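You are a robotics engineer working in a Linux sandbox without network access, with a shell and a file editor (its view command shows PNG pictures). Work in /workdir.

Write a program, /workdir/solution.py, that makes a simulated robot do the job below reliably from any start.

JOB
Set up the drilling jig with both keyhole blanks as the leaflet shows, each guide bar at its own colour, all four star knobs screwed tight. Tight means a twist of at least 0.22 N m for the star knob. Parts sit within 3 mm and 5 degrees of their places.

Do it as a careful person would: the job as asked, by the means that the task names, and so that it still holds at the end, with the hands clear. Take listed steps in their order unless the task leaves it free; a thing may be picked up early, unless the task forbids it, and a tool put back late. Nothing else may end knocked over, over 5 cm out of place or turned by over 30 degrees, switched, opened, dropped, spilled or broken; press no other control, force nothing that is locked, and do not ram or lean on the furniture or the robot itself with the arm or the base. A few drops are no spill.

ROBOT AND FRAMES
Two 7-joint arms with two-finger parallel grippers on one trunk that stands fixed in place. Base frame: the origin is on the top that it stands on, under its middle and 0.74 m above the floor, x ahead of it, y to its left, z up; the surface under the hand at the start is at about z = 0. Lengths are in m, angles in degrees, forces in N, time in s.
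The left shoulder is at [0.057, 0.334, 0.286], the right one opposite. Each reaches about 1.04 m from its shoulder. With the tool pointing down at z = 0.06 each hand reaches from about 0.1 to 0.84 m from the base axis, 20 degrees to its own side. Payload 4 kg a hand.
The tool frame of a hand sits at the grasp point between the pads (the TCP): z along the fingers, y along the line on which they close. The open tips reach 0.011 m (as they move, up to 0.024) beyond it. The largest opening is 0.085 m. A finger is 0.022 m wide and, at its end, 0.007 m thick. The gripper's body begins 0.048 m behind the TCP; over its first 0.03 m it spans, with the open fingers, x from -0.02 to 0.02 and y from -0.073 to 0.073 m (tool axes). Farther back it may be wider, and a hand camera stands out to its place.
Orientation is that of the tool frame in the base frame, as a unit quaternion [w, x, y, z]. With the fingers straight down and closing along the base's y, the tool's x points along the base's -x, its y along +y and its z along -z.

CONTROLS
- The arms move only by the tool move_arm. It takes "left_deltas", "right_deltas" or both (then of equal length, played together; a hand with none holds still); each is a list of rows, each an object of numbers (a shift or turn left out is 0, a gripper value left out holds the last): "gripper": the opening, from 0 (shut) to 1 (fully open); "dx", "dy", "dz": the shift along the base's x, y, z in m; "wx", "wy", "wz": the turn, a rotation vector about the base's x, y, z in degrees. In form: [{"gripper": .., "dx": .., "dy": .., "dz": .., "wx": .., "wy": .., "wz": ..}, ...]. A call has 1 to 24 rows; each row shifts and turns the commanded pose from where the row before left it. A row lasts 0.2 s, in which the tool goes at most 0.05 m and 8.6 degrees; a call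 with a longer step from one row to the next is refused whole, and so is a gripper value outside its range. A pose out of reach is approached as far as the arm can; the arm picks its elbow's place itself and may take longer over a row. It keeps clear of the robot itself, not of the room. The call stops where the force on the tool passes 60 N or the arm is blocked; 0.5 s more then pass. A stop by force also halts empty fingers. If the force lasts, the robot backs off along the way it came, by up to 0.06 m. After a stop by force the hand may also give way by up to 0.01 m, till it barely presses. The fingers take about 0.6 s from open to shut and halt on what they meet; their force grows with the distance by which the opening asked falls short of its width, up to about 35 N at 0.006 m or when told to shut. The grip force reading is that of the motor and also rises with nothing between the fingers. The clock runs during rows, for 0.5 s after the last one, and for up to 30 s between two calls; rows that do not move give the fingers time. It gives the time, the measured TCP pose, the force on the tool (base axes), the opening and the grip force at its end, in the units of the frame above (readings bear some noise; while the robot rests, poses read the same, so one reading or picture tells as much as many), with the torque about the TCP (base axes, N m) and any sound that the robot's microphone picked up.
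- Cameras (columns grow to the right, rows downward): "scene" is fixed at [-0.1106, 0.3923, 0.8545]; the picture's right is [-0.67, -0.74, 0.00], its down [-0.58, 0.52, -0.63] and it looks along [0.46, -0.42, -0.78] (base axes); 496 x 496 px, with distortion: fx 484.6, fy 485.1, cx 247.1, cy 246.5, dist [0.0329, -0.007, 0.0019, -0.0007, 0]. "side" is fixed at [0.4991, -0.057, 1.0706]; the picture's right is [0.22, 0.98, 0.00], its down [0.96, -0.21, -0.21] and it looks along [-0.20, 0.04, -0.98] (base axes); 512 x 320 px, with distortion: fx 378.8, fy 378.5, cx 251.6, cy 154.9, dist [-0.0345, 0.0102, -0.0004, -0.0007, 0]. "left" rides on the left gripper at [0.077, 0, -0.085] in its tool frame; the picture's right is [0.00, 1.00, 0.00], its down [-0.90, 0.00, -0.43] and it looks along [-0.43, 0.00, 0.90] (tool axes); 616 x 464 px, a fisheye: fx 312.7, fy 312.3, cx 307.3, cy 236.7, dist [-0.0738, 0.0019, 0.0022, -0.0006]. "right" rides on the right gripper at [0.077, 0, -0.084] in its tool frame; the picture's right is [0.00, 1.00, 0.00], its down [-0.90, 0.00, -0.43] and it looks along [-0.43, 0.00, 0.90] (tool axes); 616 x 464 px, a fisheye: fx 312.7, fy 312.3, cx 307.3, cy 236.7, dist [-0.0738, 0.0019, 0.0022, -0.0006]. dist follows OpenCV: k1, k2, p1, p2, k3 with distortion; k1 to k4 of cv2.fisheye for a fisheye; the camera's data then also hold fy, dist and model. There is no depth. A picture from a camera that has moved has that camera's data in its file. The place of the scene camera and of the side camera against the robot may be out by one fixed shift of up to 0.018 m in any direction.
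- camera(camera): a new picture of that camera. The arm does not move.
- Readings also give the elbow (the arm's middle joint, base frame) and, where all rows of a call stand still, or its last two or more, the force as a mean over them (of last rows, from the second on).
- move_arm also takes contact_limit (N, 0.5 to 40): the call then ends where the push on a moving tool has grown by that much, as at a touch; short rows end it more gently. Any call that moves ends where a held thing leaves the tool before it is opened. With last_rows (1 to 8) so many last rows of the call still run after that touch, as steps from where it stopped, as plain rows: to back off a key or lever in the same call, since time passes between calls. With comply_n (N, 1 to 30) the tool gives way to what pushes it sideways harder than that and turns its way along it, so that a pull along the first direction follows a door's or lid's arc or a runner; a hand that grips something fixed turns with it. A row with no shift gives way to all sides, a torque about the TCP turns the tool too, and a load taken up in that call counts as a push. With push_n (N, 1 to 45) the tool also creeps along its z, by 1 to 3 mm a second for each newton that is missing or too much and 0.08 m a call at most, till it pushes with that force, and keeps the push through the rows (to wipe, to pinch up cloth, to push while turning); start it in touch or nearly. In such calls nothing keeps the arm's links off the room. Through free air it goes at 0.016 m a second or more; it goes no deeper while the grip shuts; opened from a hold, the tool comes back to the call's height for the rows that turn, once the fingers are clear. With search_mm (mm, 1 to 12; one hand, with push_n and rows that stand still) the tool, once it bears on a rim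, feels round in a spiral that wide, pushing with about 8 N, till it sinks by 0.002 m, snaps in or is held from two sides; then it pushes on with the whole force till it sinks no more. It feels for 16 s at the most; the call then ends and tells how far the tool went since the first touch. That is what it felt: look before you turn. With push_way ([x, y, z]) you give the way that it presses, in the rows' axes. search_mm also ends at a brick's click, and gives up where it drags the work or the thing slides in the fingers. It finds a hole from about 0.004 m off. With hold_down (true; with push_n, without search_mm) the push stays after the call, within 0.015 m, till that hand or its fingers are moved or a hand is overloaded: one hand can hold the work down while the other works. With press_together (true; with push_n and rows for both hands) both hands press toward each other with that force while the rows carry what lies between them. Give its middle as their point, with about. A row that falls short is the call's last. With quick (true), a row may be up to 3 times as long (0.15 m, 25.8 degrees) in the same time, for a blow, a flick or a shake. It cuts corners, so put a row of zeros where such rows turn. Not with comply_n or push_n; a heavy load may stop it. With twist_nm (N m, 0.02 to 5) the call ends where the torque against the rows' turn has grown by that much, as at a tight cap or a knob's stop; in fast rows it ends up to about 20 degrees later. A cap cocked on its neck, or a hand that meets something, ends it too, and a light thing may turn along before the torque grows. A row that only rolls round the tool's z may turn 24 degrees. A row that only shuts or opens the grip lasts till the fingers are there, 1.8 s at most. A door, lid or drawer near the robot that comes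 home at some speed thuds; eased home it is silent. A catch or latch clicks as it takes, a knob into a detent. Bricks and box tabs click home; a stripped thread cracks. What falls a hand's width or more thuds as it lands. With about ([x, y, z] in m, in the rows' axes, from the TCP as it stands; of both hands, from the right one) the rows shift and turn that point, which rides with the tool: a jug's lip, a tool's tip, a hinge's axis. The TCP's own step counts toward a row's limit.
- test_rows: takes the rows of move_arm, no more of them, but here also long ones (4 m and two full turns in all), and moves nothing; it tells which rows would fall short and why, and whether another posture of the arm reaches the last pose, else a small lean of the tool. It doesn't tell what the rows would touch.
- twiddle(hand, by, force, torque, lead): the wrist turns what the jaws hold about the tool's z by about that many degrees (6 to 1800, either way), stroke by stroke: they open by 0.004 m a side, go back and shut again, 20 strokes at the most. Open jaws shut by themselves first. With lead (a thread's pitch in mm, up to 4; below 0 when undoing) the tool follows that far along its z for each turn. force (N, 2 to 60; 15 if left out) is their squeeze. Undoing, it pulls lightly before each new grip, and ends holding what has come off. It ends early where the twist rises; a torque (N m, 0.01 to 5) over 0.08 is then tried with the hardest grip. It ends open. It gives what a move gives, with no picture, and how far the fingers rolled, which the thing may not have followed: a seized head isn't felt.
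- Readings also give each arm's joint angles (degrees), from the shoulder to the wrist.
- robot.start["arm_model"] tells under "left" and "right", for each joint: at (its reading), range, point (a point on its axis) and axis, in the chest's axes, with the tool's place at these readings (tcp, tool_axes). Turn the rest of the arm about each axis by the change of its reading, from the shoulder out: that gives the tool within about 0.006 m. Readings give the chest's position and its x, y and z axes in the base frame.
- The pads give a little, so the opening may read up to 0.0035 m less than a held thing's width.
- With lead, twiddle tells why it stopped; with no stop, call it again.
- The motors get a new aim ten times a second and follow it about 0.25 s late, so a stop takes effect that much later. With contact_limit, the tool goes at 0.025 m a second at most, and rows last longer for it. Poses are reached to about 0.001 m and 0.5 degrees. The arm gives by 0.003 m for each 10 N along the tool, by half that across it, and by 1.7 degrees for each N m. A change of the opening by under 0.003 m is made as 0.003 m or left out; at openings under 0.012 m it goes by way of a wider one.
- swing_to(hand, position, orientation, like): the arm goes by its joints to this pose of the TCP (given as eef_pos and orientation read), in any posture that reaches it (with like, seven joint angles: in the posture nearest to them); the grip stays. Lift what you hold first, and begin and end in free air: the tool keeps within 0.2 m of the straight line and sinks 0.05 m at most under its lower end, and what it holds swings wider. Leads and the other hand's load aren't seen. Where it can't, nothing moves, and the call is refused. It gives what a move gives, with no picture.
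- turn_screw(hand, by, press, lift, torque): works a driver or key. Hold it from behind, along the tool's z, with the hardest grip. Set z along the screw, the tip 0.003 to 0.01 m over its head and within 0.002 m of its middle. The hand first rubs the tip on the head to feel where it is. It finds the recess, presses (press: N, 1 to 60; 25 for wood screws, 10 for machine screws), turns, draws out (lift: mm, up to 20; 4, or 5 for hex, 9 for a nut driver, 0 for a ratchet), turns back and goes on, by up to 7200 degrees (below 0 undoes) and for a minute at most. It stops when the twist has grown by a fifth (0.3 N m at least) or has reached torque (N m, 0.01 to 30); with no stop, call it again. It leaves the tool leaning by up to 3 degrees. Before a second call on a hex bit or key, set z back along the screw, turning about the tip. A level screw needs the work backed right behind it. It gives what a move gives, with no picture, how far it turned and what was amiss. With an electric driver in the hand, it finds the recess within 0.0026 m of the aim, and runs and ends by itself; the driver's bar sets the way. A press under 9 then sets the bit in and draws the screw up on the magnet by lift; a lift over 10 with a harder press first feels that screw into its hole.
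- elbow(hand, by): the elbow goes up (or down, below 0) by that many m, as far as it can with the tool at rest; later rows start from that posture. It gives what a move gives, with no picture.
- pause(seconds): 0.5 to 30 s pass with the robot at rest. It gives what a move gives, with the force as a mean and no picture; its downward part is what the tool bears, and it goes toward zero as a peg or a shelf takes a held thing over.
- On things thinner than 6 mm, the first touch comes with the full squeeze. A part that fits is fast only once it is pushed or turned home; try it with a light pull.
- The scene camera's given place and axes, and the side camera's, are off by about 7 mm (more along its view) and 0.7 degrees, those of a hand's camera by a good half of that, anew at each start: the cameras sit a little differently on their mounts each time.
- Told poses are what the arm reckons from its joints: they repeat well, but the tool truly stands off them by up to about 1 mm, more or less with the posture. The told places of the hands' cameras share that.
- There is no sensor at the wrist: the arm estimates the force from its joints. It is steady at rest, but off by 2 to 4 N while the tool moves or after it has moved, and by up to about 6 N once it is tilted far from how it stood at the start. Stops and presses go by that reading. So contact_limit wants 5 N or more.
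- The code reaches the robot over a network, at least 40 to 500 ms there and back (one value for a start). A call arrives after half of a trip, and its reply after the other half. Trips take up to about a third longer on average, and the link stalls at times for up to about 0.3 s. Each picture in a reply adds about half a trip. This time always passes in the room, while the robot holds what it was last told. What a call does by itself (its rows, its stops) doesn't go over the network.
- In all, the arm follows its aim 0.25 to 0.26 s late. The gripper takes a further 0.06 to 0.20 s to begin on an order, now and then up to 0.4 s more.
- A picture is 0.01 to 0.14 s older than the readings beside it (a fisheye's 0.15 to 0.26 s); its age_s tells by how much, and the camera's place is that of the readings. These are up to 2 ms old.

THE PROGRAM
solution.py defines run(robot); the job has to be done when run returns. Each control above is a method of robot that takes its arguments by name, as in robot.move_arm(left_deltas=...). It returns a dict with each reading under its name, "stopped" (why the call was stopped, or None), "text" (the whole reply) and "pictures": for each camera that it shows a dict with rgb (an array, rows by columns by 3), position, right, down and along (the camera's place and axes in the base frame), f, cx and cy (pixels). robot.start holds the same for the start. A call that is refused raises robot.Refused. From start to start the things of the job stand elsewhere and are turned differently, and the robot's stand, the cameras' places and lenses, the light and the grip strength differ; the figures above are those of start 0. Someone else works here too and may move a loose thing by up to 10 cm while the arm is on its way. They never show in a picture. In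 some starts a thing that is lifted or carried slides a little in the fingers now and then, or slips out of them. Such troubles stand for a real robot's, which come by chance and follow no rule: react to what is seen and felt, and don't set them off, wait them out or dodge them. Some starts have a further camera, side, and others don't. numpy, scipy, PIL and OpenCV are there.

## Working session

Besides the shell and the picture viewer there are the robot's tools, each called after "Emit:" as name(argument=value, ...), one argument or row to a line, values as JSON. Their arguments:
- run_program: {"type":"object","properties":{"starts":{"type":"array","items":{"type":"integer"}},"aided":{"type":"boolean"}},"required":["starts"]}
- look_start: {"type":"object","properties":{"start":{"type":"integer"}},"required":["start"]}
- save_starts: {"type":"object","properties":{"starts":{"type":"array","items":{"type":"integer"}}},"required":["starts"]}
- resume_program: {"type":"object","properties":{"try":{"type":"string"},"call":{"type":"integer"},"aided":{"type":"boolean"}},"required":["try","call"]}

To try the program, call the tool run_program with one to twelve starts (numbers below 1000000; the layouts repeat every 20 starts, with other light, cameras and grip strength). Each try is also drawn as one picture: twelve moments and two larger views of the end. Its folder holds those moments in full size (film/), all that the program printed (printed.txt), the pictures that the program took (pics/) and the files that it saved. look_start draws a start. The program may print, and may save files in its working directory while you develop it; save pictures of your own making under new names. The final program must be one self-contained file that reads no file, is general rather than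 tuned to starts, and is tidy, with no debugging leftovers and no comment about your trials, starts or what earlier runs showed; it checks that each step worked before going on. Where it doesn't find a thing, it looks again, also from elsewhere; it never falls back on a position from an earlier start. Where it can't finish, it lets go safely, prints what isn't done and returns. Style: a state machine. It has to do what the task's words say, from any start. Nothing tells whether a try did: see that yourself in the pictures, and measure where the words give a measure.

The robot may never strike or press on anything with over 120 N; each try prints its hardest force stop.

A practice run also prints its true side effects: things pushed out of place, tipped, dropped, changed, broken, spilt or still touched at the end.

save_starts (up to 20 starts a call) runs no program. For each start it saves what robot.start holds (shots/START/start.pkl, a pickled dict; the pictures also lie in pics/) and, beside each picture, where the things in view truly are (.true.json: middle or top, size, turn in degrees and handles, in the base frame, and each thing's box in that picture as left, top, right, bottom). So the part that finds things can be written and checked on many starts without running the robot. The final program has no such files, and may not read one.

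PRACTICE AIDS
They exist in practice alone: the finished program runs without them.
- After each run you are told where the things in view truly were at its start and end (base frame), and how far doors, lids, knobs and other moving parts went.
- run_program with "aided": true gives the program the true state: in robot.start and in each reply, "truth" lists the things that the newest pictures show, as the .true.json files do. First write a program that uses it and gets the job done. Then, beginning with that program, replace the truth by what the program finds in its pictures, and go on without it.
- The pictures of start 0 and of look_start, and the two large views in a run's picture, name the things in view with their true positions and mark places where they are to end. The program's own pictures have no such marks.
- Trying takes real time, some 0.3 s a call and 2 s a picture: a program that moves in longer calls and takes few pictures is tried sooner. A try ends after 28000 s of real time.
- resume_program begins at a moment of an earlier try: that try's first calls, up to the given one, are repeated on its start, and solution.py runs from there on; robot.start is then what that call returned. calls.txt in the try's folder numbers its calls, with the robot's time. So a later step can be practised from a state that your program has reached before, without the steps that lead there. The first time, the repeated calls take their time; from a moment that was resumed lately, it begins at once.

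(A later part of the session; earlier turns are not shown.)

```bash
cd /workdir; ls runs/030_start87; cat runs/030_start87/printed.txt | tail -20; tail -5 runs/030_start87/calls.txt; cut -c1-160 runs/030_start87/notes.txt
```

```text
cal.pkl
calls.txt
ck05.pkl
ck06.pkl
ck07.pkl
ck08.pkl
ck09.pkl
ck10.pkl
ck11.pkl
ck12.pkl
ck13.pkl
ck14.pkl
film
film.png
log.txt
notes.txt
pics
printed.txt
solution.py
1390 3484.2 s camera
1391 3517.0 s swing_to
1392 3517.9 s move_arm
1393 3519.0 s pause
1394 3519.2 s camera
== 5 locating pin call 247
   pin block [479.8 -25.1 -0.2][-0.0 0.0 -179.8] 0.95 86
no locating pin is known of; looking over the table again
   pin block [479.7 -25.2 -0.2][0.0 -0.0 -179.8] 0.99 86
   locating pin [489.6 -25.4 22.2][95.9 47.2 -95.9] 1.00 1
   studied 3 [475.0 -43.6 24.2] tilt 90 level 20.5 0.94
   plan right cost 7.5 grip [-22.5 0.0 45.5][0.0 -45.0 0.0]
   again [0.0 0.4 0.5][0.0 0.0 0.0] 1.00 1
   gripped 8.0 off [-1.3 0.1 0.8][0.0 -0.2 -0.2]
   at seat [-0.6 0.2 0.1] 0.89 169 open 8.0 call 324
   down [-0.1 0.0 0.1] [-0.3 -0.1 14.0] F [-2.9 -1.6  0.3]
   down [-0.1 0.0 0.1] [-0.0 0.1 14.0] F [-2.7 -1.4 -0.4]
   searched [0.4 0.3 1.5] [1.7 -3.8 9.8] F [-1.9  3.1  9.4]
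   down [0.1 0.2 1.5] [2.0 -4.6 10.0] F [-3.2  0.   1.6]
   searched [-0.3 0.3 3.5] [-1.3 -7.3 6.2] F [-1.7 -0.9  8.7]
   down [-0.2 0.2 3.6] [-1.9 -7.4 5.3] F [-2.  -1.  -0.7]
   felt -4.3 False
CHECK: the locating pin isn't in its place
   recover call 338 at [238.0 -159.3 96.9][-10.1 -2.7 -145.7] open 0.0
   locating pin [251.4 -158.0 21.7][107.5 33.6 -107.5] 0.69 1
   locating pin [211.2 -186.7 21.7][-28.3 86.7 28.3] 0.78 1
   studied 3 [229.5 -172.8 22.7] tilt 90 level 19.0 0.78
   plan left cost 11.6 grip [-24.2 -0.0 36.9][-99.3 -0.0 150.1] relay to [36.1 -103.5 0.0][0.0 0.0 150.0]
   again [0.0 -1.3 -4.5][-1.0 0.0 -0.0] 0.84 1
PICK: the locating pin isn't where it was
   recover call 369 at [218.1 -181.0 97.4][6.7 -22.0 34.6] open 16.1
   locating pin [210.9 -184.7 21.7][-27.1 87.0 27.1] 0.84 1
   studied 3 [229.8 -171.6 22.7] tilt 90 level 19.0 0.83
   plan left cost 7.0 grip [-23.9 -0.0 47.4][-108.3 -0.0 143.8] relay to [102.9 -139.4 0.0][-0.0 -0.0 -120.0]
   again [0.0 -0.7 -4.7][-0.7 0.0 -0.0] 0.81 1
PICK: the locating pin isn't where it was
   recover call 397 at [210.5 -185.6 96.6][5.3 -15.3 35.1] open 16.1
   locating pin [211.1 -184.9 21.7][-27.7 86.9 27.7] 0.84 1
   studied 3 [230.1 -171.2 22.7] tilt 90 level 19.0 0.80
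   plan left cost 3.4 grip [-21.8 0.0 38.2][-0.0 -90.0 -0.0] relay to [290.0 -281.4 3.7][-69.3 69.3 69.3]
   again [0.0 0.2 0.8][0.0 0.0 0.0] 0.88 1
   gripped 8.0 off [0.2 0.8 1.9][0.1 0.1 0.3]
   set down [-0.3 -0.2 0.9]
   locating pin [290.4 -235.7 3.7][69.4 69.2 -69.4] 0.78 1
   studied 3 [290.3 -259.0 4.4] tilt 90 level 0.7 0.74
   plan left cost 5.8 grip [-24.1 -0.0 38.5][-90.0 -0.0 155.9]
   again [0.0 0.6 0.5][0.7 -0.0 0.0] 0.77 1
   gripped 8.0 off [0.6 -0.4 1.4][0.3 -0.3 0.3]
   at seat [0.1 -1.7 0.3] 0.95 262 open 8.0 call 465
   down [0.1 -0.0 0.3] [0.1 0.4 0.7] F [-2.2  0.2  1. ]
   felt -0.3 True
== 6 locating pin call 476
   felt -0.3 True
== 6 locating pin call 481
   felt -0.3 False
== 6 locating pin call 486
   felt -0.3 True
== 6 locating pin call 491
   felt -0.5 False
== 6 locating pin call 496
   felt -0.5 False
== 6 backing strip call 501
   backing strip [237.9 -383.7 -0.4][-0.0 0.0 -162.1] 0.99 156
   plan left cost 3.9 grip [-0.0 -28.0 25.3][-0.0 -0.0 -90.0]
   again [0.2 -0.0 -0.0][-0.0 0.0 0.0] 0.98 147
   gripped 29.9 off [0.3 0.5 0.5][0.1 -0.4 0.1]
   at seat [-0.1 -0.3 0.4] 1.00 157 open 29.9 call 519
   held [0.5 0.3 0.4][-0.0 -1.2 -0.2] 0.81 0.63 0.79 99
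   down [0.6 0.1 0.2] [0.3 -0.9 -0.3] F [-0.5 -1.2  5.5]
   check [0.3 4.9 -0.6][0.0 -0.0 0.1] 0.83 113
   check [0.2 -0.8 -0.6][0.0 -0.0 0.1] 0.96 104
== 7 backing strip call 528
   backing strip [71.4 -230.4 -0.1][-0.0 0.0 -88.3] 0.99 156
MAKE_ROOM: no hand can take the backing strip from where it is
   recover call 552 at [104.3 194.1 281.6][1.7 11.9 -14.3] open 84.9
   backing strip [71.6 -230.4 0.0][-0.0 0.0 -88.2] 1.00 109
   backing strip [71.6 -230.4 0.0][0.0 0.0 91.8] 1.00 109
   backing strip [71.7 -230.4 -0.1][0.4 0.2 91.7] 0.94 109
   backing strip [71.7 -230.4 -0.1][-0.2 0.4 -88.3] 0.94 109
   backing strip [71.7 -230.5 -0.2][-0.2 0.4 -88.3] 0.93 109
   backing strip [71.7 -230.5 -0.2][0.4 0.2 91.7] 0.93 109
   backing strip [77.3 -226.5 17.7][4.6 -4.2 -86.8] 0.67 109
   backing strip [77.4 -226.6 17.3][-4.0 -4.4 93.0] 0.65 109
   backing strip [81.8 -226.4 17.5][0.0 -0.0 -88.2] 0.60 109
   backing strip [81.8 -226.4 17.5][-0.0 -0.0 91.8] 0.60 109
   backing strip [68.9 -222.5 37.5][12.5 12.7 87.3] 0.55 109
   backing strip [68.9 -222.5 37.5][-12.8 12.6 -91.4] 0.55 109
   backing strip [93.6 -222.0 36.0][0.0 -0.0 -88.2] 0.49 109
   backing strip [93.6 -222.0 36.0][-0.0 -0.0 91.8] 0.48 109
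   backing strip [78.3 -224.5 26.6][-14.4 13.1 -91.3] 0.44 117
   backing strip [78.3 -224.5 26.6][12.7 14.1 87.2] 0.43 113
   backing strip [60.9 -223.0 35.8][0.0 0.0 -88.3] 0.43 109
   backing strip [60.9 -223.0 35.8][0.0 -0.0 91.7] 0.43 109
   backing strip [95.7 -216.5 60.7][10.3 -9.3 -85.0] 0.33 156
   backing strip [96.0 -216.5 60.4][-9.3 -10.2 94.2] 0.32 156
   backing strip [67.5 -218.8 54.3][0.0 0.0 91.7] 0.31 156
   backing strip [67.5 -218.8 54.3][-0.0 0.0 -88.3] 0.30 156
   backing strip [105.2 -218.6 54.1][0.0 -0.0 -85.5] 0.19 156
   backing strip [105.2 -218.6 54.2][-0.0 -0.0 94.5] 0.19 156
   backing strip [71.2 -230.7 0.1][0.0 -0.0 91.5] 1.00 72
   backing strip [71.2 -230.7 0.1][0.0 0.0 -88.5] 1.00 72
   backing strip [122.3 -251.8 36.1][0.0 0.0 91.6] 0.77 52
   backing strip [71.5 -230.6 0.2][-0.0 0.0 -88.3] 0.99 156
   backing strip [71.5 -230.6 0.2][0.0 0.0 91.7] 0.99 156
   backing strip [71.6 -230.6 -0.2][0.4 0.5 91.8] 0.93 156
   backing strip [71.6 -230.6 -0.2][-0.5 0.4 -88.2] 0.93 156
   backing strip [71.6 -230.6 -0.4][0.6 0.6 91.8] 0.92 156
   backing strip [71.6 -230.6 -0.3][0.5 0.5 91.8] 0.92 156
   backing strip [71.6 -230.6 -0.4][-0.6 0.5 -88.2] 0.92 156
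   backing strip [71.6 -230.6 -0.3][-0.5 0.4 -88.2] 0.92 156
   backing strip [71.7 -236.0 32.1][13.4 14.1 93.9] 0.42 156
   backing strip [71.7 -236.0 32.1][-13.8 13.0 -84.6] 0.42 156
   backing strip [97.6 -236.0 35.9][0.0 -0.0 -88.4] 0.31 156
   backing strip [97.6 -236.0 35.9][-0.0 -0.0 91.6] 0.31 156
   backing strip [69.2 -231.3 17.4][0.0 0.0 91.5] 0.38 156
   backing strip [69.1 -231.3 17.4][-0.0 0.0 -88.4] 0.38 156
   backing strip [110.5 -232.6 54.1][-0.0 0.0 95.7] 0.21 156
   backing strip [110.5 -232.6 54.1][-0.0 -0.0 -84.3] 0.21 156
   backing strip [66.8 -236.8 36.0][0.0 0.0 -88.3] 0.29 156
   backing strip [67.0 -236.8 36.0][0.0 -0.0 91.7] 0.28 156
   backing strip [109.8 -232.9 54.4][-0.9 -0.9 95.3] 0.14 156
   backing strip [109.4 -233.0 54.7][1.4 -1.4 -84.8] 0.13 156
   backing strip [71.3 -230.6 0.1][-0.0 -0.0 91.6] 1.00 70
   backing strip [71.3 -230.6 0.0][0.0 -0.0 -88.4] 1.00 70
   backing strip [72.5 -231.2 1.0][0.4 -0.5 -88.7] 0.94 71
   backing strip [72.5 -231.1 0.9][-0.6 -0.5 91.2] 0.94 71
   backing strip [97.5 -241.2 17.9][-0.0 -0.0 -88.4] 0.80 71
   backing strip [71.4 -230.5 -0.1][-0.0 -0.0 91.7] 0.98 156
   backing strip [71.4 -230.5 -0.1][0.0 -0.0 -88.3] 0.98 156
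   backing strip [71.4 -230.5 -0.1][0.0 -0.0 -88.3] 0.93 156
   backing strip [71.4 -230.5 -0.1][-0.1 -0.0 91.7] 0.93 156
   backing strip [71.4 -230.5 -0.1][0.1 -0.1 -88.3] 0.93 156
   backing strip [71.4 -230.5 -0.1][0.0 -0.1 -88.3] 0.93 156
   backing strip [71.4 -230.5 -0.0][-0.1 -0.1 91.7] 0.93 156
   backing strip [71.3 -230.5 0.0][0.2 -0.2 -88.3] 0.93 156
   backing strip [71.3 -230.5 0.0][-0.2 -0.2 91.7] 0.93 156
   backing strip [71.4 -230.5 -0.1][-0.1 -0.0 91.7] 0.92 156
   backing strip [86.0 -231.6 13.2][6.7 7.6 92.6] 0.42 156
   backing strip [80.8 -231.2 9.1][-4.2 3.6 -87.6] 0.41 156
   backing strip [66.5 -232.6 17.7][0.0 0.0 91.7] 0.42 156
   backing strip [66.5 -232.6 17.7][-0.0 0.0 -88.3] 0.42 156
   backing strip [92.1 -228.7 36.0][-0.0 -0.0 91.8] 0.28 156
   backing strip [91.9 -228.7 35.9][0.0 -0.0 -88.2] 0.28 156
   backing strip [60.9 -234.9 36.0][-0.0 0.0 -88.3] 0.29 156
   backing strip [60.9 -235.0 36.0][0.0 0.0 91.7] 0.29 156
   backing strip [86.7 -232.2 53.7][-0.0 -0.0 95.5] 0.09 156
   backing strip [86.7 -232.2 53.7][0.0 -0.0 -84.5] 0.09 156
   backing strip [71.2 -231.0 0.1][0.0 -0.0 91.6] 1.00 72
   backing strip [71.2 -231.0 0.1][0.0 0.0 -88.4] 1.00 72
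   backing strip [72.1 -231.7 1.3][-0.2 -0.2 91.4] 0.94 72
   backing strip [72.1 -231.7 1.3][0.1 -0.2 -88.6] 0.94 72
   backing strip [73.8 -237.2 10.0][-2.9 2.5 -86.1] 0.93 68
   backing strip [73.7 -237.1 10.0][2.6 3.0 93.9] 0.93 68
   backing strip [79.0 -246.7 25.4][-7.1 6.5 -82.5] 0.83 62
   backing strip [71.4 -230.3 -0.1][0.0 0.0 91.7] 0.97 156
   backing strip [71.4 -230.3 -0.1][-0.0 0.0 -88.3] 0.97 156
   backing strip [71.5 -230.3 -0.1][0.3 0.2 91.7] 0.91 156
   backing strip [71.5 -230.3 -0.1][-0.2 0.3 -88.3] 0.91 156
   backing strip [71.6 -230.3 -0.1][0.3 0.3 91.7] 0.91 156
   backing strip [71.5 -230.3 -0.1][-0.2 0.2 -88.3] 0.90 156
   backing strip [71.4 -230.3 -0.1][0.1 0.1 91.7] 0.90 156
   backing strip [71.5 -230.3 -0.1][-0.2 0.2 -88.3] 0.90 156
   backing strip [71.5 -230.3 -0.2][0.2 0.2 91.7] 0.90 156
   backing strip [71.4 -230.3 -0.1][-0.1 0.1 -88.3] 0.89 156
   backing strip [57.2 -230.7 -0.1][-1.2 0.9 -88.1] 0.62 156
MAKE_ROOM: no hand can take the backing strip from where it is
   recover call 612 at [409.9 27.9 280.8][-10.5 8.8 100.7] open 85.1
   backing strip [71.3 -230.3 -0.1][-0.0 0.0 -88.3] 0.99 156
   backing strip [71.3 -230.3 -0.1][0.0 0.0 91.7] 0.99 156
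   backing strip [71.8 -230.2 -0.2][0.8 0.9 91.7] 0.93 156
   backing strip [71.8 -230.2 -0.3][-0.9 0.8 -88.3] 0.93 156
   backing strip [71.8 -230.2 -0.3][-0.8 0.7 -88.3] 0.93 156
   backing strip [71.8 -230.2 -0.2][-0.9 0.8 -88.3] 0.92 156
   backing strip [71.8 -230.2 -0.2][-0.8 0.8 -88.3] 0.92 156
   backing strip [71.8 -230.2 -0.2][0.7 0.8 91.7] 0.92 156
   backing strip [71.8 -230.2 -0.3][0.7 0.8 91.7] 0.92 156
   backing strip [71.7 -230.2 -0.2][-0.7 0.6 -88.3] 0.92 156
   backing strip [71.7 -230.2 -0.2][0.6 0.7 91.7] 0.91 156
   backing strip [71.7 -230.2 -0.2][0.7 0.8 91.7] 0.91 156
   backing strip [71.7 -230.2 -0.1][0.6 0.8 91.7] 0.89 156
   backing strip [70.7 -231.2 7.2][-3.7 3.3 -87.7] 0.54 156
   backing strip [65.8 -232.6 16.8][-0.0 0.0 -88.3] 0.45 156
   backing strip [66.0 -232.6 17.0][0.0 0.0 91.7] 0.43 156
   backing strip [90.1 -234.5 35.9][-0.0 -0.0 91.6] 0.31 156
   backing strip [90.1 -234.5 36.0][0.0 -0.0 -88.4] 0.31 156
   backing strip [57.4 -235.4 35.7][0.0 -0.0 -88.4] 0.32 156
   backing strip [57.4 -235.4 35.7][-0.0 -0.0 91.6] 0.32 156
   backing strip [67.3 -234.2 53.9][-0.0 0.0 -84.4] 0.10 156
   backing strip [67.3 -234.2 53.9][0.0 0.0 95.6] 0.10 156
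   backing strip [97.5 -234.4 54.0][-0.0 0.0 -92.1] 0.12 156
   backing strip [97.4 -234.4 53.8][-0.0 0.0 87.8] 0.10 156
   backing strip [97.5 -241.3 18.1][0.0 0.0 91.5] 0.91 46
   backing strip [97.5 -241.3 18.1][-0.0 0.0 -88.5] 0.91 46
   backing strip [103.4 -246.4 26.7][1.5 -1.4 -89.6] 0.85 47
   backing strip [103.4 -246.4 26.6][-1.4 -1.6 90.3] 0.85 47
   backing strip [145.9 -240.4 18.9][2.9 3.1 93.8] 0.57 91
   backing strip [146.3 -240.8 19.3][-3.0 2.9 -86.2] 0.56 94
   backing strip [140.7 -240.4 18.4][-0.0 0.0 -88.7] 0.54 87
   backing strip [140.7 -240.4 18.4][0.0 0.0 91.3] 0.54 87
   backing strip [294.1 51.8 0.3][0.0 -0.0 -94.9] 0.35 156
   backing strip [294.1 51.8 0.3][-0.0 -0.0 85.1] 0.35 156
   backing strip [301.8 52.6 14.4][-10.8 12.0 -95.8] 0.29 156
   backing strip [301.5 52.5 13.7][11.1 10.0 83.3] 0.28 156
   backing strip [330.1 -660.3 18.0][-0.0 0.0 -179.9] 0.46 109
   backing strip [330.2 -660.3 18.0][0.0 0.0 0.1] 0.46 109
   backing strip [335.2 -652.1 0.2][0.0 -0.0 -179.9] 0.46 109
   backing strip [335.2 -652.1 0.2][-0.0 -0.0 0.1] 0.46 109
   backing strip [334.7 -638.0 1.9][-0.2 46.2 164.9] 0.46 102
   backing strip [334.7 -638.0 1.8][-31.3 -0.1 -8.9] 0.46 102
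   backing strip [239.1 -646.0 17.2][-28.9 0.1 9.6] 0.43 102
   backing strip [239.7 -644.9 19.0][-0.2 -44.8 -164.1] 0.42 102
   backing strip [329.0 -649.6 21.8][-27.3 -0.1 -7.7] 0.38 102
   backing strip [328.3 -648.9 24.3][-0.1 42.2 166.8] 0.37 102
   backing strip [234.7 -639.9 3.4][-0.1 -44.4 -164.2] 0.40 102
   backing strip [233.6 -651.8 0.0][-0.0 -0.0 0.3] 0.38 109
   backing strip [233.2 -640.3 -1.2][-28.5 0.1 9.5] 0.38 102
   backing strip [335.4 -683.5 0.0][-0.0 0.0 0.1] 0.39 109
   backing strip [335.4 -683.5 0.0][-0.0 -0.0 -179.9] 0.39 109
   backing strip [233.9 -682.8 0.1][-0.0 0.0 0.3] 0.39 109
   backing strip [233.6 -651.8 0.0][0.0 0.0 -179.7] 0.37 109
   backing strip [333.7 -701.3 5.9][20.4 -0.1 6.0] 0.41 102
   backing strip [233.9 -682.8 0.2][0.0 -0.0 -179.7] 0.39 109
   backing strip [337.1 -702.1 -5.9][-0.0 23.5 -173.9] 0.38 102
   backing strip [234.7 -690.3 2.6][6.9 -0.0 -1.9] 0.33 109
   backing strip [233.9 -689.3 0.2][-0.1 -8.2 178.4] 0.33 109
   backing strip [229.4 -659.6 18.3][-0.0 -0.0 -2.4] 0.15 109
   backing strip [229.3 -659.6 18.4][-0.0 0.0 177.7] 0.15 109
   backing strip [71.6 -230.5 0.2][0.0 0.0 91.7] 0.96 156
   backing strip [71.6 -230.5 0.2][-0.0 0.0 -88.3] 0.96 156
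   backing strip [71.7 -230.5 0.3][0.3 0.2 91.7] 0.90 156
   backing strip [71.7 -230.5 0.4][-0.2 0.3 -88.3] 0.90 156
   backing strip [71.7 -230.5 0.4][0.3 0.2 91.7] 0.90 156
   backing strip [71.8 -230.5 0.4][-0.3 0.4 -88.3] 0.90 156
   backing strip [71.7 -230.5 0.3][-0.2 0.3 -88.3] 0.89 156
   backing strip [71.7 -230.5 0.3][-0.2 0.3 -88.3] 0.89 156
   backing strip [71.8 -230.5 0.3][0.3 0.3 91.7] 0.89 156
   backing strip [71.8 -230.5 0.4][0.4 0.3 91.7] 0.89 156
   backing strip [73.4 -230.9 13.0][5.0 -4.7 -88.5] 0.50 156
   backing strip [73.5 -230.9 13.3][-4.7 -5.0 91.3] 0.50 156
   backing strip [77.8 -228.7 17.6][-0.0 -0.0 92.1] 0.39 156
   backing strip [77.7 -228.7 17.4][0.0 -0.0 -87.9] 0.37 156
   backing strip [56.7 -232.4 36.0][0.0 0.0 91.7] 0.28 156
   backing strip [56.3 -232.4 36.0][-0.0 0.0 -88.3] 0.27 156
   backing strip [85.8 -231.5 35.8][-0.0 -0.0 91.7] 0.29 156
   backing strip [85.8 -231.5 35.8][0.0 -0.0 -88.3] 0.29 156
   backing strip [81.1 -225.2 48.1][-10.5 -11.6 92.8] 0.27 156
   backing strip [80.7 -225.1 48.5][11.9 -10.7 -86.1] 0.27 156
   backing strip [57.9 -230.1 53.9][-0.0 0.0 -84.5] 0.08 156
   backing strip [57.9 -230.1 53.9][0.0 0.0 95.5] 0.08 156
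   backing strip [92.7 -226.5 53.2][-0.0 0.0 -84.2] 0.14 156
   backing strip [92.7 -226.5 53.2][0.0 0.0 95.8] 0.14 156
no backing strip is known of; looking over the table again
   backing strip [71.4 -230.2 0.1][0.0 0.0 91.7] 0.95 156
MAKE_ROOM: no hand can take the backing strip from where it is
   recover call 730 at [261.0 208.0 280.8][-14.0 5.7 134.2] open 85.1
   backing strip [358.5 -119.7 53.3][-0.0 0.0 -179.6] 0.42 146
   backing strip [358.5 -119.8 53.3][0.0 0.0 0.4] 0.41 147
   backing strip [361.1 -110.4 35.9][-0.0 0.0 1.7] 0.32 114
   backing strip [361.1 -110.3 35.8][-0.0 -0.0 -178.4] 0.32 111
   backing strip [357.1 -106.6 35.9][-0.0 0.0 -179.6] 0.67 83
   backing strip [357.1 -106.6 35.9][0.0 0.0 0.4] 0.67 83
   backing strip [355.6 -112.4 42.5][0.0 15.0 -176.7] 0.66 85
   backing strip [355.6 -112.4 42.3][9.6 0.0 2.6] 0.63 85
   backing strip [353.1 -106.5 53.5][0.0 -0.0 0.5] 0.53 97
   backing strip [353.1 -106.5 53.5][0.0 0.0 -179.6] 0.53 97
   backing strip [351.9 -107.9 58.7][0.1 -2.3 -180.0] 0.48 109
   backing strip [351.9 -107.1 58.8][-2.6 -0.0 -0.2] 0.48 106
   backing strip [356.9 -70.6 35.7][-0.0 0.0 0.4] 0.44 109
   backing strip [356.9 -70.5 35.8][-0.0 -0.0 -179.6] 0.44 109
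   backing strip [355.7 -76.1 41.2][-0.2 3.0 -179.1] 0.40 109
   backing strip [355.6 -76.1 41.2][1.8 0.1 0.8] 0.40 109
   backing strip [289.3 56.6 0.1][0.0 0.0 81.7] 0.32 93
   backing strip [289.3 56.7 0.1][-0.0 0.0 -98.3] 0.32 93
   backing strip [286.8 60.3 -3.2][-1.1 -0.8 81.5] 0.30 94
   backing strip [287.3 61.4 -4.0][0.4 -0.7 -98.6] 0.29 94
   backing strip [71.5 -230.2 -0.2][0.0 -0.0 91.8] 0.99 109
   backing strip [71.5 -230.2 -0.2][0.0 0.0 -88.2] 0.99 109
   backing strip [71.5 -230.2 -0.2][0.1 0.1 -88.2] 0.93 109
   backing strip [71.5 -230.2 -0.3][0.1 -0.1 91.8] 0.93 109
   backing strip [68.4 -226.5 13.4][-3.9 3.9 -89.7] 0.66 109
   backing strip [68.5 -226.5 13.5][4.0 3.9 90.1] 0.66 109
   backing strip [63.6 -225.3 17.7][0.0 0.0 91.7] 0.57 109
   backing strip [63.6 -225.3 17.7][-0.0 0.0 -88.3] 0.55 109
   backing strip [88.1 -219.4 36.0][0.0 0.0 91.8] 0.53 109
   backing strip [88.1 -219.4 36.0][-0.0 -0.0 -88.2] 0.51 109
   backing strip [56.6 -218.1 43.8][-5.9 5.7 -90.2] 0.45 109
   backing strip [55.1 -220.4 36.0][-0.0 0.0 -88.2] 0.46 109
   backing strip [55.1 -220.4 36.0][0.0 0.0 91.8] 0.45 109
   backing strip [80.0 -219.2 37.6][-8.9 -9.2 94.8] 0.44 109
   backing strip [56.7 -218.2 43.8][5.8 6.0 89.5] 0.44 109
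   backing strip [81.4 -219.3 36.9][7.5 -7.3 -85.2] 0.44 109
   backing strip [55.7 -218.2 43.7][-5.1 4.8 -89.8] 0.43 109
   backing strip [55.7 -218.2 43.7][4.9 5.1 89.9] 0.42 109
   backing strip [87.4 -216.0 48.0][-6.3 -6.9 94.0] 0.41 109
   backing strip [87.5 -216.0 48.0][6.7 -6.2 -85.7] 0.40 109
   backing strip [51.8 -215.5 53.9][0.0 0.0 91.8] 0.37 109
   backing strip [51.8 -215.5 53.9][-0.0 0.0 -88.1] 0.37 109
   backing strip [89.8 -215.8 54.1][0.0 -0.0 -84.9] 0.11 109
   backing strip [89.7 -215.8 54.2][-0.0 -0.0 95.1] 0.10 109
   backing strip [366.5 -107.8 53.9][-0.0 0.0 0.3] 0.46 93
   backing strip [366.5 -107.8 53.9][-0.0 -0.0 -179.8] 0.46 93
   backing strip [366.4 -74.7 54.3][0.0 -0.0 -179.8] 0.35 136
   backing strip [366.3 -74.4 54.0][-0.0 -0.0 0.2] 0.33 136
   backing strip [360.5 -65.8 36.3][0.0 -0.0 0.4] 0.26 156
   backing strip [360.5 -65.8 36.3][0.0 0.0 -179.6] 0.26 156
   backing strip [362.8 -67.3 28.8][3.8 -0.1 -0.9] 0.16 156
   backing strip [363.0 -113.3 35.9][-0.0 0.0 2.0] 0.29 90
   backing strip [363.0 -113.3 35.9][-0.0 -0.0 -178.0] 0.29 90
   backing strip [363.2 -62.8 29.6][0.0 2.9 179.3] 0.13 156
   backing strip [365.7 -66.1 48.1][-11.4 0.1 1.8] 0.12 145
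   backing strip [364.3 -107.1 59.8][-6.4 0.0 0.1] 0.21 92
   backing strip [364.3 -106.9 59.5][-0.0 -10.4 -179.5] 0.18 92
   backing strip [369.7 -72.3 43.2][-0.0 -3.1 -174.7] 0.06 145
   backing strip [292.9 51.7 0.3][0.0 -0.0 -94.9] 0.38 156
   backing strip [292.9 51.7 0.3][-0.0 -0.0 85.1] 0.38 156
   backing strip [299.2 51.8 5.5][-10.2 11.3 -96.1] 0.31 156
   backing strip [299.2 51.9 5.8][11.2 10.1 83.0] 0.31 156
   backing strip [71.5 -230.5 -0.3][0.0 0.0 91.7] 0.99 156
   backing strip [71.5 -230.5 -0.3][-0.0 0.0 -88.3] 0.99 156
   backing strip [71.7 -230.5 -0.3][-0.2 0.3 -88.3] 0.93 156
   backing strip [71.7 -230.5 -0.3][0.3 0.2 91.7] 0.93 156
   backing strip [71.7 -230.5 -0.3][-0.2 0.4 -88.3] 0.93 156
   backing strip [71.6 -230.5 -0.3][0.2 0.1 91.7] 0.92 156
   backing strip [71.6 -230.5 -0.3][-0.1 0.2 -88.3] 0.92 156
   backing strip [71.7 -230.5 -0.3][0.3 0.2 91.7] 0.92 156
   backing strip [71.6 -230.5 -0.3][-0.0 0.1 -88.3] 0.91 156
   backing strip [71.6 -230.5 -0.2][0.2 0.0 91.7] 0.91 156
   backing strip [71.3 -230.4 0.5][-0.3 0.4 -88.4] 0.68 156
   backing strip [71.0 -230.4 1.2][0.5 0.4 91.6] 0.65 156
   backing strip [73.7 -228.1 21.8][9.8 -8.8 -86.4] 0.43 156
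   backing strip [73.9 -228.2 20.9][-8.4 -9.4 92.8] 0.42 156
   backing strip [65.2 -229.3 17.2][-0.0 0.0 -88.9] 0.40 156
   backing strip [65.1 -229.3 17.1][0.0 0.0 91.1] 0.39 156
   backing strip [56.0 -232.8 36.0][0.0 -0.0 91.6] 0.31 156
   backing strip [88.9 -231.8 36.0][0.0 -0.0 -88.4] 0.31 156
   backing strip [88.9 -231.8 36.0][-0.0 -0.0 91.6] 0.31 156
   backing strip [56.0 -232.8 36.0][0.0 0.0 -88.4] 0.31 156
   backing strip [93.4 -227.5 53.9][0.0 0.0 96.0] 0.11 156
   backing strip [93.9 -227.4 53.9][-0.0 0.0 -83.8] 0.11 156
   backing strip [50.1 -231.6 53.9][0.0 0.0 95.3] 0.09 156
   backing strip [50.1 -231.6 53.9][-0.0 0.0 -84.7] 0.09 156
no backing strip is known of; looking over the table again
   backing strip [71.5 -230.4 -0.2][-0.0 0.0 -88.3] 0.99 156
   plan left cost 8.9 grip [-0.0 33.8 27.7][-23.5 -23.5 -87.8] relay to [89.2 -521.3 0.0][0.0 0.0 -30.0]
   again [0.1 0.5 0.2][-0.1 0.0 -0.1] 0.97 149
   gripped 29.9 off [-0.0 -0.1 0.4][-0.1 -0.1 0.0]
   set down [0.7 0.0 -0.5]
   backing strip [89.1 -522.3 -0.2][0.0 -0.0 -29.7] 0.96 156
   plan right cost 8.9 grip [-0.0 -23.8 26.9][7.9 -7.9 89.8]
   again [0.0 -0.0 -0.2][0.1 0.0 -0.0] 0.98 149
   gripped 29.9 off [-0.2 0.0 0.1][-0.2 -0.1 0.1]
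   at seat [0.2 -0.2 -0.1] 0.97 169 open 29.9 call 875
   held [-0.9 -0.6 0.3][0.2 -0.7 0.1] 0.58 0.45 0.46 93
   down [0.0 0.0 -0.0] [-0.7 0.4 33.3] F [0.3 0.5 0.3]
   down [-0.4 -0.1 -0.0] [-0.3 0.3 -1.0] F [-0.9  2.5  2.1]
   check [-0.5 -0.4 -0.1][0.0 -0.0 0.2] 0.84 98
== 8 keyhole blank call 882
   keyhole blank [299.8 82.9 17.8][0.0 -0.0 0.3] 0.97 167
   plan right cost 0.4 grip [-4.2 27.5 27.2][-0.0 -0.0 -175.0]
   again [0.3 -0.1 -0.0][-0.0 -0.0 -0.0] 0.94 140
   gripped 36.1 off [-0.4 -0.0 0.6][-0.0 -0.2 0.2]
   at seat [0.1 0.1 0.4] 0.98 192 open 36.1 call 900
   held [0.2 -0.0 0.6][-0.1 -0.2 -0.6] 0.83 0.54 0.71 94
   down [0.1 -0.3 0.0] [0.0 0.5 -0.4] F [0.5 1.7 3.2]
   check [0.3 0.4 -0.2][-0.0 -0.0 0.3] 0.94 138
== 9 keyhole blank call 908
   keyhole blank [300.0 207.1 17.6][0.0 -0.0 -179.8] 0.96 167
   plan right cost 1.0 grip [-4.2 27.5 27.2][0.0 -0.0 5.0]
   again [0.1 0.5 0.1][-0.0 0.0 0.0] 0.95 133
   gripped 36.1 off [0.1 0.1 0.6][0.2 -0.1 -0.0]
   at seat [-0.1 -0.1 -0.1] 0.96 174 open 36.1 call 926
   held [0.9 -0.3 1.4][-0.0 -0.4 -0.7] 0.85 0.85 0.71 82
   down [0.1 0.1 -0.2] [-0.1 0.0 -0.7] F [-0.6  2.3  0.4]
   check [-0.8 -0.2 -0.7][0.0 -0.1 -0.0] 0.92 131
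== 10 red guide bar call 934
   red guide bar [390.1 -331.3 -0.4][0.0 0.0 0.5] 0.99 202
   plan right cost 2.9 grip [-0.0 -22.0 44.7][-0.0 -0.0 -90.0]
   again [0.4 -0.0 -0.1][0.0 0.0 0.0] 0.97 202
   gripped 23.9 off [-0.4 0.4 -0.6][-0.2 -0.1 -0.0]
   at seat [0.2 -0.5 -0.1] 0.99 142 open 23.9 call 952
   held [-0.6 -0.2 0.6][-0.0 0.1 -0.1] 0.71 0.67 0.61 152
   down [0.2 -0.2 0.2] [-0.0 -0.1 -0.8] F [-0.7  0.5  4.5]
   check [-0.1 -0.2 -0.1][-0.0 0.0 0.3] 0.81 151
== 11 blue guide bar call 958
   blue guide bar [333.1 -345.0 -0.7][-0.0 -0.0 -1.3] 0.87 202
   plan right cost 4.0 grip [-0.0 -22.0 44.7][-0.0 -0.0 -90.0]
   again [-0.0 -0.1 0.1][0.0 -0.0 -0.0] 0.90 202
   gripped 23.9 off [0.4 0.2 -0.6][0.1 0.4 -0.4]
   at seat [-0.0 0.1 0.2] 0.97 128 open 23.9 call 976
   held [0.5 -0.4 -0.4][0.0 -0.5 0.1] 0.76 0.52 0.64 152
   down [-0.1 -0.1 -0.1] [0.0 0.1 -0.2] F [ 0.1  1.8 -0.4]
   check [0.6 -0.1 0.2][0.0 -0.0 -0.0] 0.67 151
== 12 drill bush call 982
   drill bush [408.7 53.3 0.0][0.0 0.0 16.4] 1.12 1
   studied 3 [408.4 53.6 10.5] tilt 0 level 0.0 1.01
   plan right cost 2.3 grip [-0.0 0.0 35.1][0.0 -0.0 0.0]
   again [0.0 0.0 0.0][0.0 0.0 4.4] 0.93 1
   gripped 15.6 off [0.4 0.3 0.1][-0.2 -0.2 -0.1]
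   at seat [0.1 0.0 -0.1] 1.00 152 open 15.6 call 1010
   down [-0.2 -0.1 0.4] [0.1 -0.2 0.2] F [0.2 0.8 0.9]
   felt -0.1 True
== 13 drill bush call 1017
   drill bush [513.7 -241.5 7.6][70.0 68.8 -70.0] 0.89 1
   studied 3 [513.8 -252.0 7.6] tilt 90 level 0.0 0.87
   plan right cost 3.5 grip [-21.1 -4.1 15.5][8.6 -89.7 8.6] relay to [337.7 -329.5 7.6][-110.4 29.6 110.4]
   again [0.0 0.3 0.9][1.6 0.0 -0.0] 0.83 1
   gripped 16.1 off [-0.6 -0.6 -0.1][0.1 0.4 0.0]
   set down [-2.0 0.3 -0.3]
   drill bush [337.4 -329.4 7.6][-111.4 28.1 111.4] 0.75 1
   drill bush [177.4 -88.6 0.0][0.0 0.0 8.2] 1.11 1
   studied 3 [177.4 -88.9 10.5] tilt 0 level 0.0 0.99
   plan left cost 3.8 grip [-0.0 0.0 35.1][0.0 -0.0 0.0]
   again [-1.3 -0.2 0.0][0.0 0.0 11.5] 0.96 1
   gripped 15.6 off [0.7 0.3 0.7][-0.0 0.0 -0.4]
LINE_UP: stopped on the way: stopped in row 3 (left hand): the held thing left the tool; the commanded pose is now the measured one
   recover call 1087 at [178.0 -87.7 125.9][-0.0 -0.1 -123.4] open 0.0
   drill bush [166.7 -78.5 7.6][-103.2 39.0 103.2] 0.95 1
   studied 3 [158.6 -71.8 7.6] tilt 90 level 0.0 0.89
   plan left cost 1.0 grip [-17.9 0.0 15.5][-0.0 -90.0 -0.0] relay to [142.5 21.4 7.6][-46.7 80.9 46.7]
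   again [0.0 -0.0 0.4][0.0 0.0 0.0] 0.90 1
   gripped 15.6 off [0.2 -0.3 0.3][-0.0 -0.1 -0.1]
   set down [0.2 0.1 -0.6]
   drill bush [142.4 22.5 7.6][-47.2 80.8 47.2] 0.90 1
   studied 3 [147.2 31.7 7.6] tilt 90 level 0.0 0.88
   plan right cost 8.9 grip [-20.0 -0.0 28.7][-108.3 -0.0 143.8]
   again [0.0 -0.8 -2.0][0.0 0.0 0.0] 0.83 1
   gripped 15.6 off [0.2 0.6 0.5][0.2 -0.0 0.0]
PICK: stopped on the way: stopped in row 3 (right hand): the held thing left the tool; the commanded pose is now the measured one
   recover call 1152 at [156.5 46.1 57.9][-16.1 -9.7 -118.7] open 0.0
   drill bush [161.7 53.9 0.0][0.0 0.0 20.2] 0.94 1
   studied 3 [162.0 54.5 10.5] tilt 180 level 0.0 0.94
MAKE_ROOM: no hand can take the drill bush from where it is
   recover call 1191 at [458.4 244.5 280.7][13.5 6.3 -130.1] open 85.1
   drill bush [161.4 53.9 0.0][0.0 0.0 12.0] 0.91 1
   drill bush [161.1 55.1 21.0][-18.8 179.0 0.0] 0.86 1
   drill bush [378.8 -461.6 0.0][0.0 0.0 6.5] 1.11 1
   studied 3 [378.8 -461.9 10.5] tilt 0 level 0.0 0.95
   plan right cost 2.4 grip [-0.0 0.0 35.1][0.0 -0.0 0.0]
   again [-0.3 0.1 0.0][0.0 0.0 24.6] 0.88 1
   gripped 15.6 off [0.3 -0.1 0.2][0.2 -0.1 0.0]
   at seat [-0.3 -0.3 0.0] 0.98 123 open 15.6 call 1230
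   down [-0.3 -0.0 -0.1] [0.2 0.1 2.1] F [0.8 1.9 0.5]
   felt -0.0 True
== 14 drill bush call 1237
   drill bush [162.4 54.5 0.0][0.0 0.0 0.0] 1.06 1
   studied 3 [162.1 54.2 10.5] tilt 180 level 0.0 0.95
looking from elsewhere: the hand fell short
looking from elsewhere: swing_to was refused: it found no way there; nothing moved
MAKE_ROOM: no hand can take the drill bush from where it is
   recover call 1294 at [505.1 419.3 281.3][-9.3 8.9 89.7] open 85.1
   drill bush [162.7 55.5 0.0][0.0 0.0 13.6] 1.11 1
   studied 3 [162.1 55.8 10.5] tilt 180 level 0.0 1.00
MAKE_ROOM: no hand can take the drill bush from where it is
   recover call 1332 at [92.0 -218.0 280.4][-4.8 11.4 44.5] open 85.1
   drill bush [162.7 55.5 0.0][0.0 0.0 8.2] 1.11 1
   studied 3 [162.1 55.5 10.5] tilt 180 level 0.0 1.00
MAKE_ROOM: no hand can take the drill bush from where it is
   recover call 1368 at [569.4 92.2 280.8][-9.7 9.4 91.7] open 85.1
   drill bush [162.7 55.5 0.0][0.0 0.0 9.8] 1.10 1
   studied 3 [162.1 55.8 10.5] tilt 180 level 0.0 1.00
```

View /workdir/runs/030_start87/film.png

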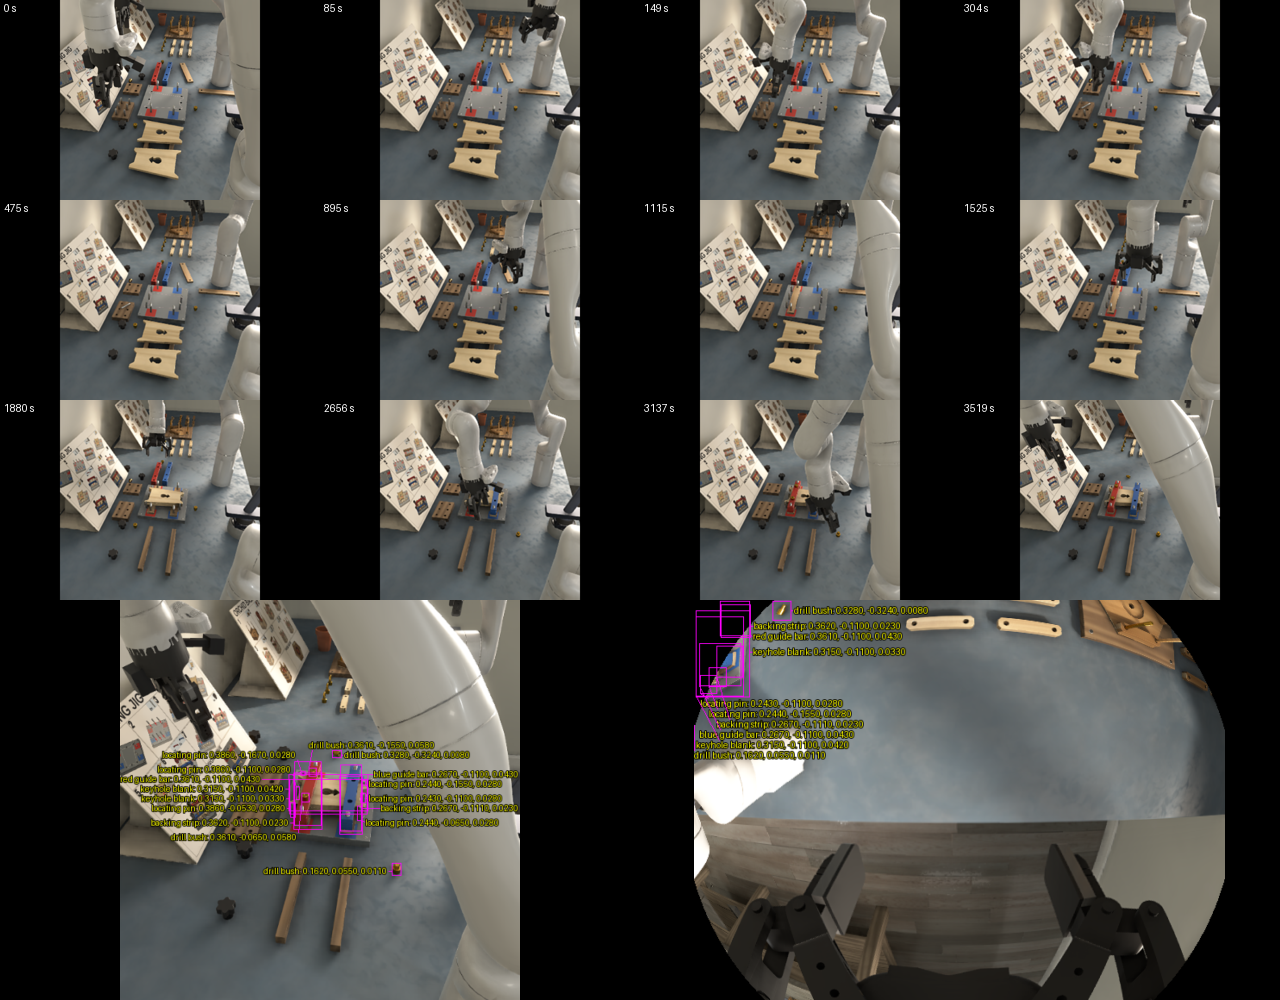

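```bash
cd /workdir; cat dev/mock.py; tail -3 runs/030_start87/log.txt | cut -c1-200; grep -c REFUSED runs/030_start87/log.txt; for r in runs/029_start8[0245] runs/029_start89 runs/029_start9?; do echo $r $(tail -1 $r/calls.txt) $(awk '{print $4}' $r/calls.txt | sort | uniq -c | tr '\n' ' '); done; dev/lg 029_start80 88 135 150
```

```text
import sys;sys.path.insert(0,'dev')
from lib import *
class Mock:
    class Refused(Exception): pass
    def __init__(s,i):
        s.start=start(i); s.cell=None; s.calls=0; s.q={}
    def out(s,arm,T,q,g=None):
        x,y,z,w=Rotation.from_matrix(T[:3,:3]).as_quat(); n=arm.name; s.calls+=1
        r={n+'_eef_pos':T[:3,3].tolist(),n+'_orientation':[w,x,y,z],n+'_joint angles':(q/DEG).tolist(),'stopped':None}
        if g is not None: r[n+'_opening']=g*0.085
        return r
    def arm(s,n): return [a for a in s.cell.arms if a.name==n][0]
    def swing_to(s,hand,position,orientation,like):
        a=s.arm(hand); w,*v=orientation
        return s.out(a,pose(position,Rotation.from_quat(v+[w]).as_matrix()),np.array(like)*DEG)
    def move_arm(s,**k):
        n='left' if 'left_deltas' in k else 'right'; a=s.arm(n); T=a.T; g=None
        for r in k[n+'_deltas']:
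            T=pose(T[:3,3]+[r['dx'],r['dy'],r['dz']],(turn(r['wx']*DEG,r['wy']*DEG,r['wz']*DEG)@T)[:3,:3]); g=r.get('gripper',g)
        return s.out(a,T,a.joints+wrap(a.posture(T).joints-a.joints),g)
def mock_cell(i,run=None,plate=None):
    m=Mock(i); c=Cell(m); m.cell=c; c.look=lambda: None
    if run:
        d=pickle.load(open(f'runs/{run}/cal.pkl','rb')); c.plate=d['plate']; c.found=[Box(*b) for b in d['leaflets']]
    for a in c.arms: a.calibrated=True; a.plate=c.plate
    return c
1397 t=3517.0 swing_to {'hand': 'left', 'position': [0.525, 0.042, 0.281], 'orientation': [-0.095, -0.404, 0.909, -0.043], 'like': [25.288, 36.526, 0.0, 60.858, -11.512, 86.192, 107.844]} -> [526.1 42
1398 t=3517.9 move_arm {'left_deltas': '1rows dx=-0.8 dy=-0.5 dz=0.2 wx=-0.1 wy=0.0 wz=-0.1 g=1.0'} -> [524.4 40.7 280.9] F [-1.4, -2.0, 2.0] M [0.15, -0.19, -0.18] open 0.0851 q [26.0, 36.4, 1.3, 61.
1400 camera left
6
runs/029_start80 632 2417.7 s move_arm 81 camera 354 move_arm 81 pause 104 swing_to 12 twiddle
runs/029_start82 617 2165.0 s move_arm 83 camera 335 move_arm 83 pause 104 swing_to 12 twiddle
runs/029_start84 686 2535.1 s move_arm 91 camera 371 move_arm 91 pause 121 swing_to 12 twiddle
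runs/029_start85 668 2311.9 s move_arm 86 camera 352 move_arm 86 pause 132 swing_to 12 twiddle
runs/029_start89 619 2385.6 s move_arm 80 camera 340 move_arm 80 pause 107 swing_to 12 twiddle
runs/029_start91 668 2394.5 s move_arm 83 camera 355 move_arm 83 pause 135 swing_to 12 twiddle
runs/029_start94 797 3189.8 s move_arm 108 camera 418 move_arm 108 pause 151 swing_to 12 twiddle
88 t=209.6 right: 1rows dx=0.9 dy=0.5 dz=3.0 g=0.0 -> [385.9 47.1 91.1] F [-1.0 -1.5 -1.9] open 0.0 
89 t=212.0 right: 6rows dz=-20.8 contact_limit: 6 -> [386.0 47.3 74.9] F [-1.0 0.7 -0.4] open 0.0 
90 t=213.7 right: 3rows dz=25.0 -> [385.7 47.2 99.8] F [-0.3 0.2 -0.7] open 0.0 
91 t=215.2 right: 1rows dz=15.9 -> [385.7 47.1 115.8] F [-1.4 0.3 0.1] open 0.0 
92 t=217.1 swing_to hand: right position: [0.423 0.069 0.131]  -> [423.0 69.9 131.0] F [-2.1 -0.5 0.2] open 0.0 
93 t=218.8 right: 1rows dy=-0.6 g=1.0 -> [422.8 68.8 130.6] F [-1.7 0.2 1.2] open 0.0852 
95 camera right
96 t=230.7 swing_to hand: right position: [0.498 0.111 0.116]  -> [497.8 111.2 116.2] F [-2.1 -0.3 0.3] open 0.0852 
97 t=232.5 right: 1rows dz=-9.4 g=0.1764705882352941 -> [498.6 110.6 107.4] F [0.9 0.3 1.8] open 0.0148 
99 camera right
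100 t=236.1 right: 1rows dz=-15.5 -> [498.3 110.3 91.9] F [-1.2 -0.4 0.2] open 0.0148 
101 t=238.8 right: 8rows dz=-35.0 contact_limit: 7 -> [498.4 110.8 56.4] F [-0.9 0.7 2.1] open 0.0148 
102 t=241.0 right: 1rows g=0.0 -> [498.1 110.4 56.9] F [-1.4 -0.7 3.3] open 0.008 
103 t=242.6 right: 3rows dz=30.0 -> [496.9 110.5 85.6] F [-0.6 0.4 0.5] open 0.008 
104 t=244.3 right: 3rows dz=55.4 -> [497.7 110.2 141.9] F [-0.7 -0.8 0.7] open 0.008 
105 t=247.3 swing_to hand: right position: [0.387 -0.01 0.142]  -> [386.1 -9.6 142.1] F [-0.4 0.4 -0.5] open 0.008 
106 t=249.1 right: 3rows dz=-57.4 -> [386.5 -10.3 83.7] F [-0.1 -0.4 0.2] open 0.008 
108 camera right
109 t=252.7 right: 1rows dz=-7.1 -> [386.4 -10.7 77.4] F [-0.5 -0.9 1.1] open 0.008 
110 t=254.7 right: 6rows dz=-23.3 contact_limit: 8 -> [386.3 -10.4 69.5] F [-0.9 -0.7 -0.3] open 0.008 
111 t=256.9 right: 4rows dz=-15.8 contact_limit: 8 -> [386.3 -10.1 56.7] F [-1.4 1.0 2.1] open 0.008 
112 t=258.9 right: 1rows g=0.15294117647058825 -> [386.3 -10.1 56.7] F [-1.0 0.9 1.8] open 0.0128 
113 t=260.8 right: 4rows dz=35.0 -> [386.8 -10.0 91.7] F [-0.1 -0.1 0.2] open 0.0128 
114 t=262.5 right: 1rows g=0.0 -> [385.9 -10.1 92.0] F [-0.6 0.4 1.0] open 0.0 
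115 t=265.1 right: 6rows dz=-21.0 contact_limit: 6 -> [386.3 -9.7 74.8] F [0.3 0.6 2.2] open 0.0 
116 t=266.7 right: 3rows dz=25.0 -> [386.1 -10.0 99.4] F [-0.7 0.5 -0.9] open 0.0 
117 t=268.5 right: 1rows dz=16.2 -> [385.8 -10.2 115.6] F [-0.5 -0.1 0.2] open 0.0 
118 t=270.6 swing_to hand: right position: [0.423 0.075 0.131]  -> [422.6 74.8 130.6] F [-0.8 0.5 -0.8] open 0.0 
119 t=272.3 right: 1rows g=1.0 -> [422.7 74.9 130.6] F [-1.0 0.4 -1.0] open 0.0852 
121 camera right
122 t=281.4 swing_to hand: right position: [0.498 0.075 0.116]  -> [498.3 74.4 115.2] F [-0.9 -0.2 0.3] open 0.0852 
123 t=282.7 right: 1rows dy=0.9 dz=-8.1 g=0.1764705882352941 -> [497.8 76.1 107.7] F [-0.3 1.1 0.8] open 0.0144 
125 camera right
126 t=286.3 right: 1rows dx=0.7 dy=-1.5 dz=-15.6 -> [498.2 74.4 92.3] F [-0.4 1.2 0.8] open 0.0144 
127 t=289.0 right: 8rows dz=-35.1 contact_limit: 7 -> [498.7 73.9 56.7] F [-0.7 0.5 0.0] open 0.0144 
128 t=290.5 right: 1rows g=0.0 -> [498.7 74.0 56.9] F [-0.8 0.6 0.0] open 0.008 
129 t=292.1 right: 3rows dz=30.0 -> [498.8 74.7 87.1] F [0.0 -1.0 -1.1] open 0.008 
130 t=293.8 right: 3rows dz=54.8 -> [498.3 74.8 141.8] F [0.2 -0.7 -0.5] open 0.008 
131 t=296.8 swing_to hand: right position: [0.387 -0.067 0.142]  -> [387.1 -66.5 142.1] F [0.8 -0.4 0.6] open 0.008 
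132 t=298.6 right: 3rows dz=-57.3 -> [387.4 -66.8 84.1] F [-2.7 -0.6 0.5] open 0.008 
134 camera right
135 t=302.1 right: 1rows dx=-1.3 dy=-0.5 dz=-7.4 -> [386.2 -66.9 76.5] F [-0.3 -0.1 0.3] open 0.008 
```

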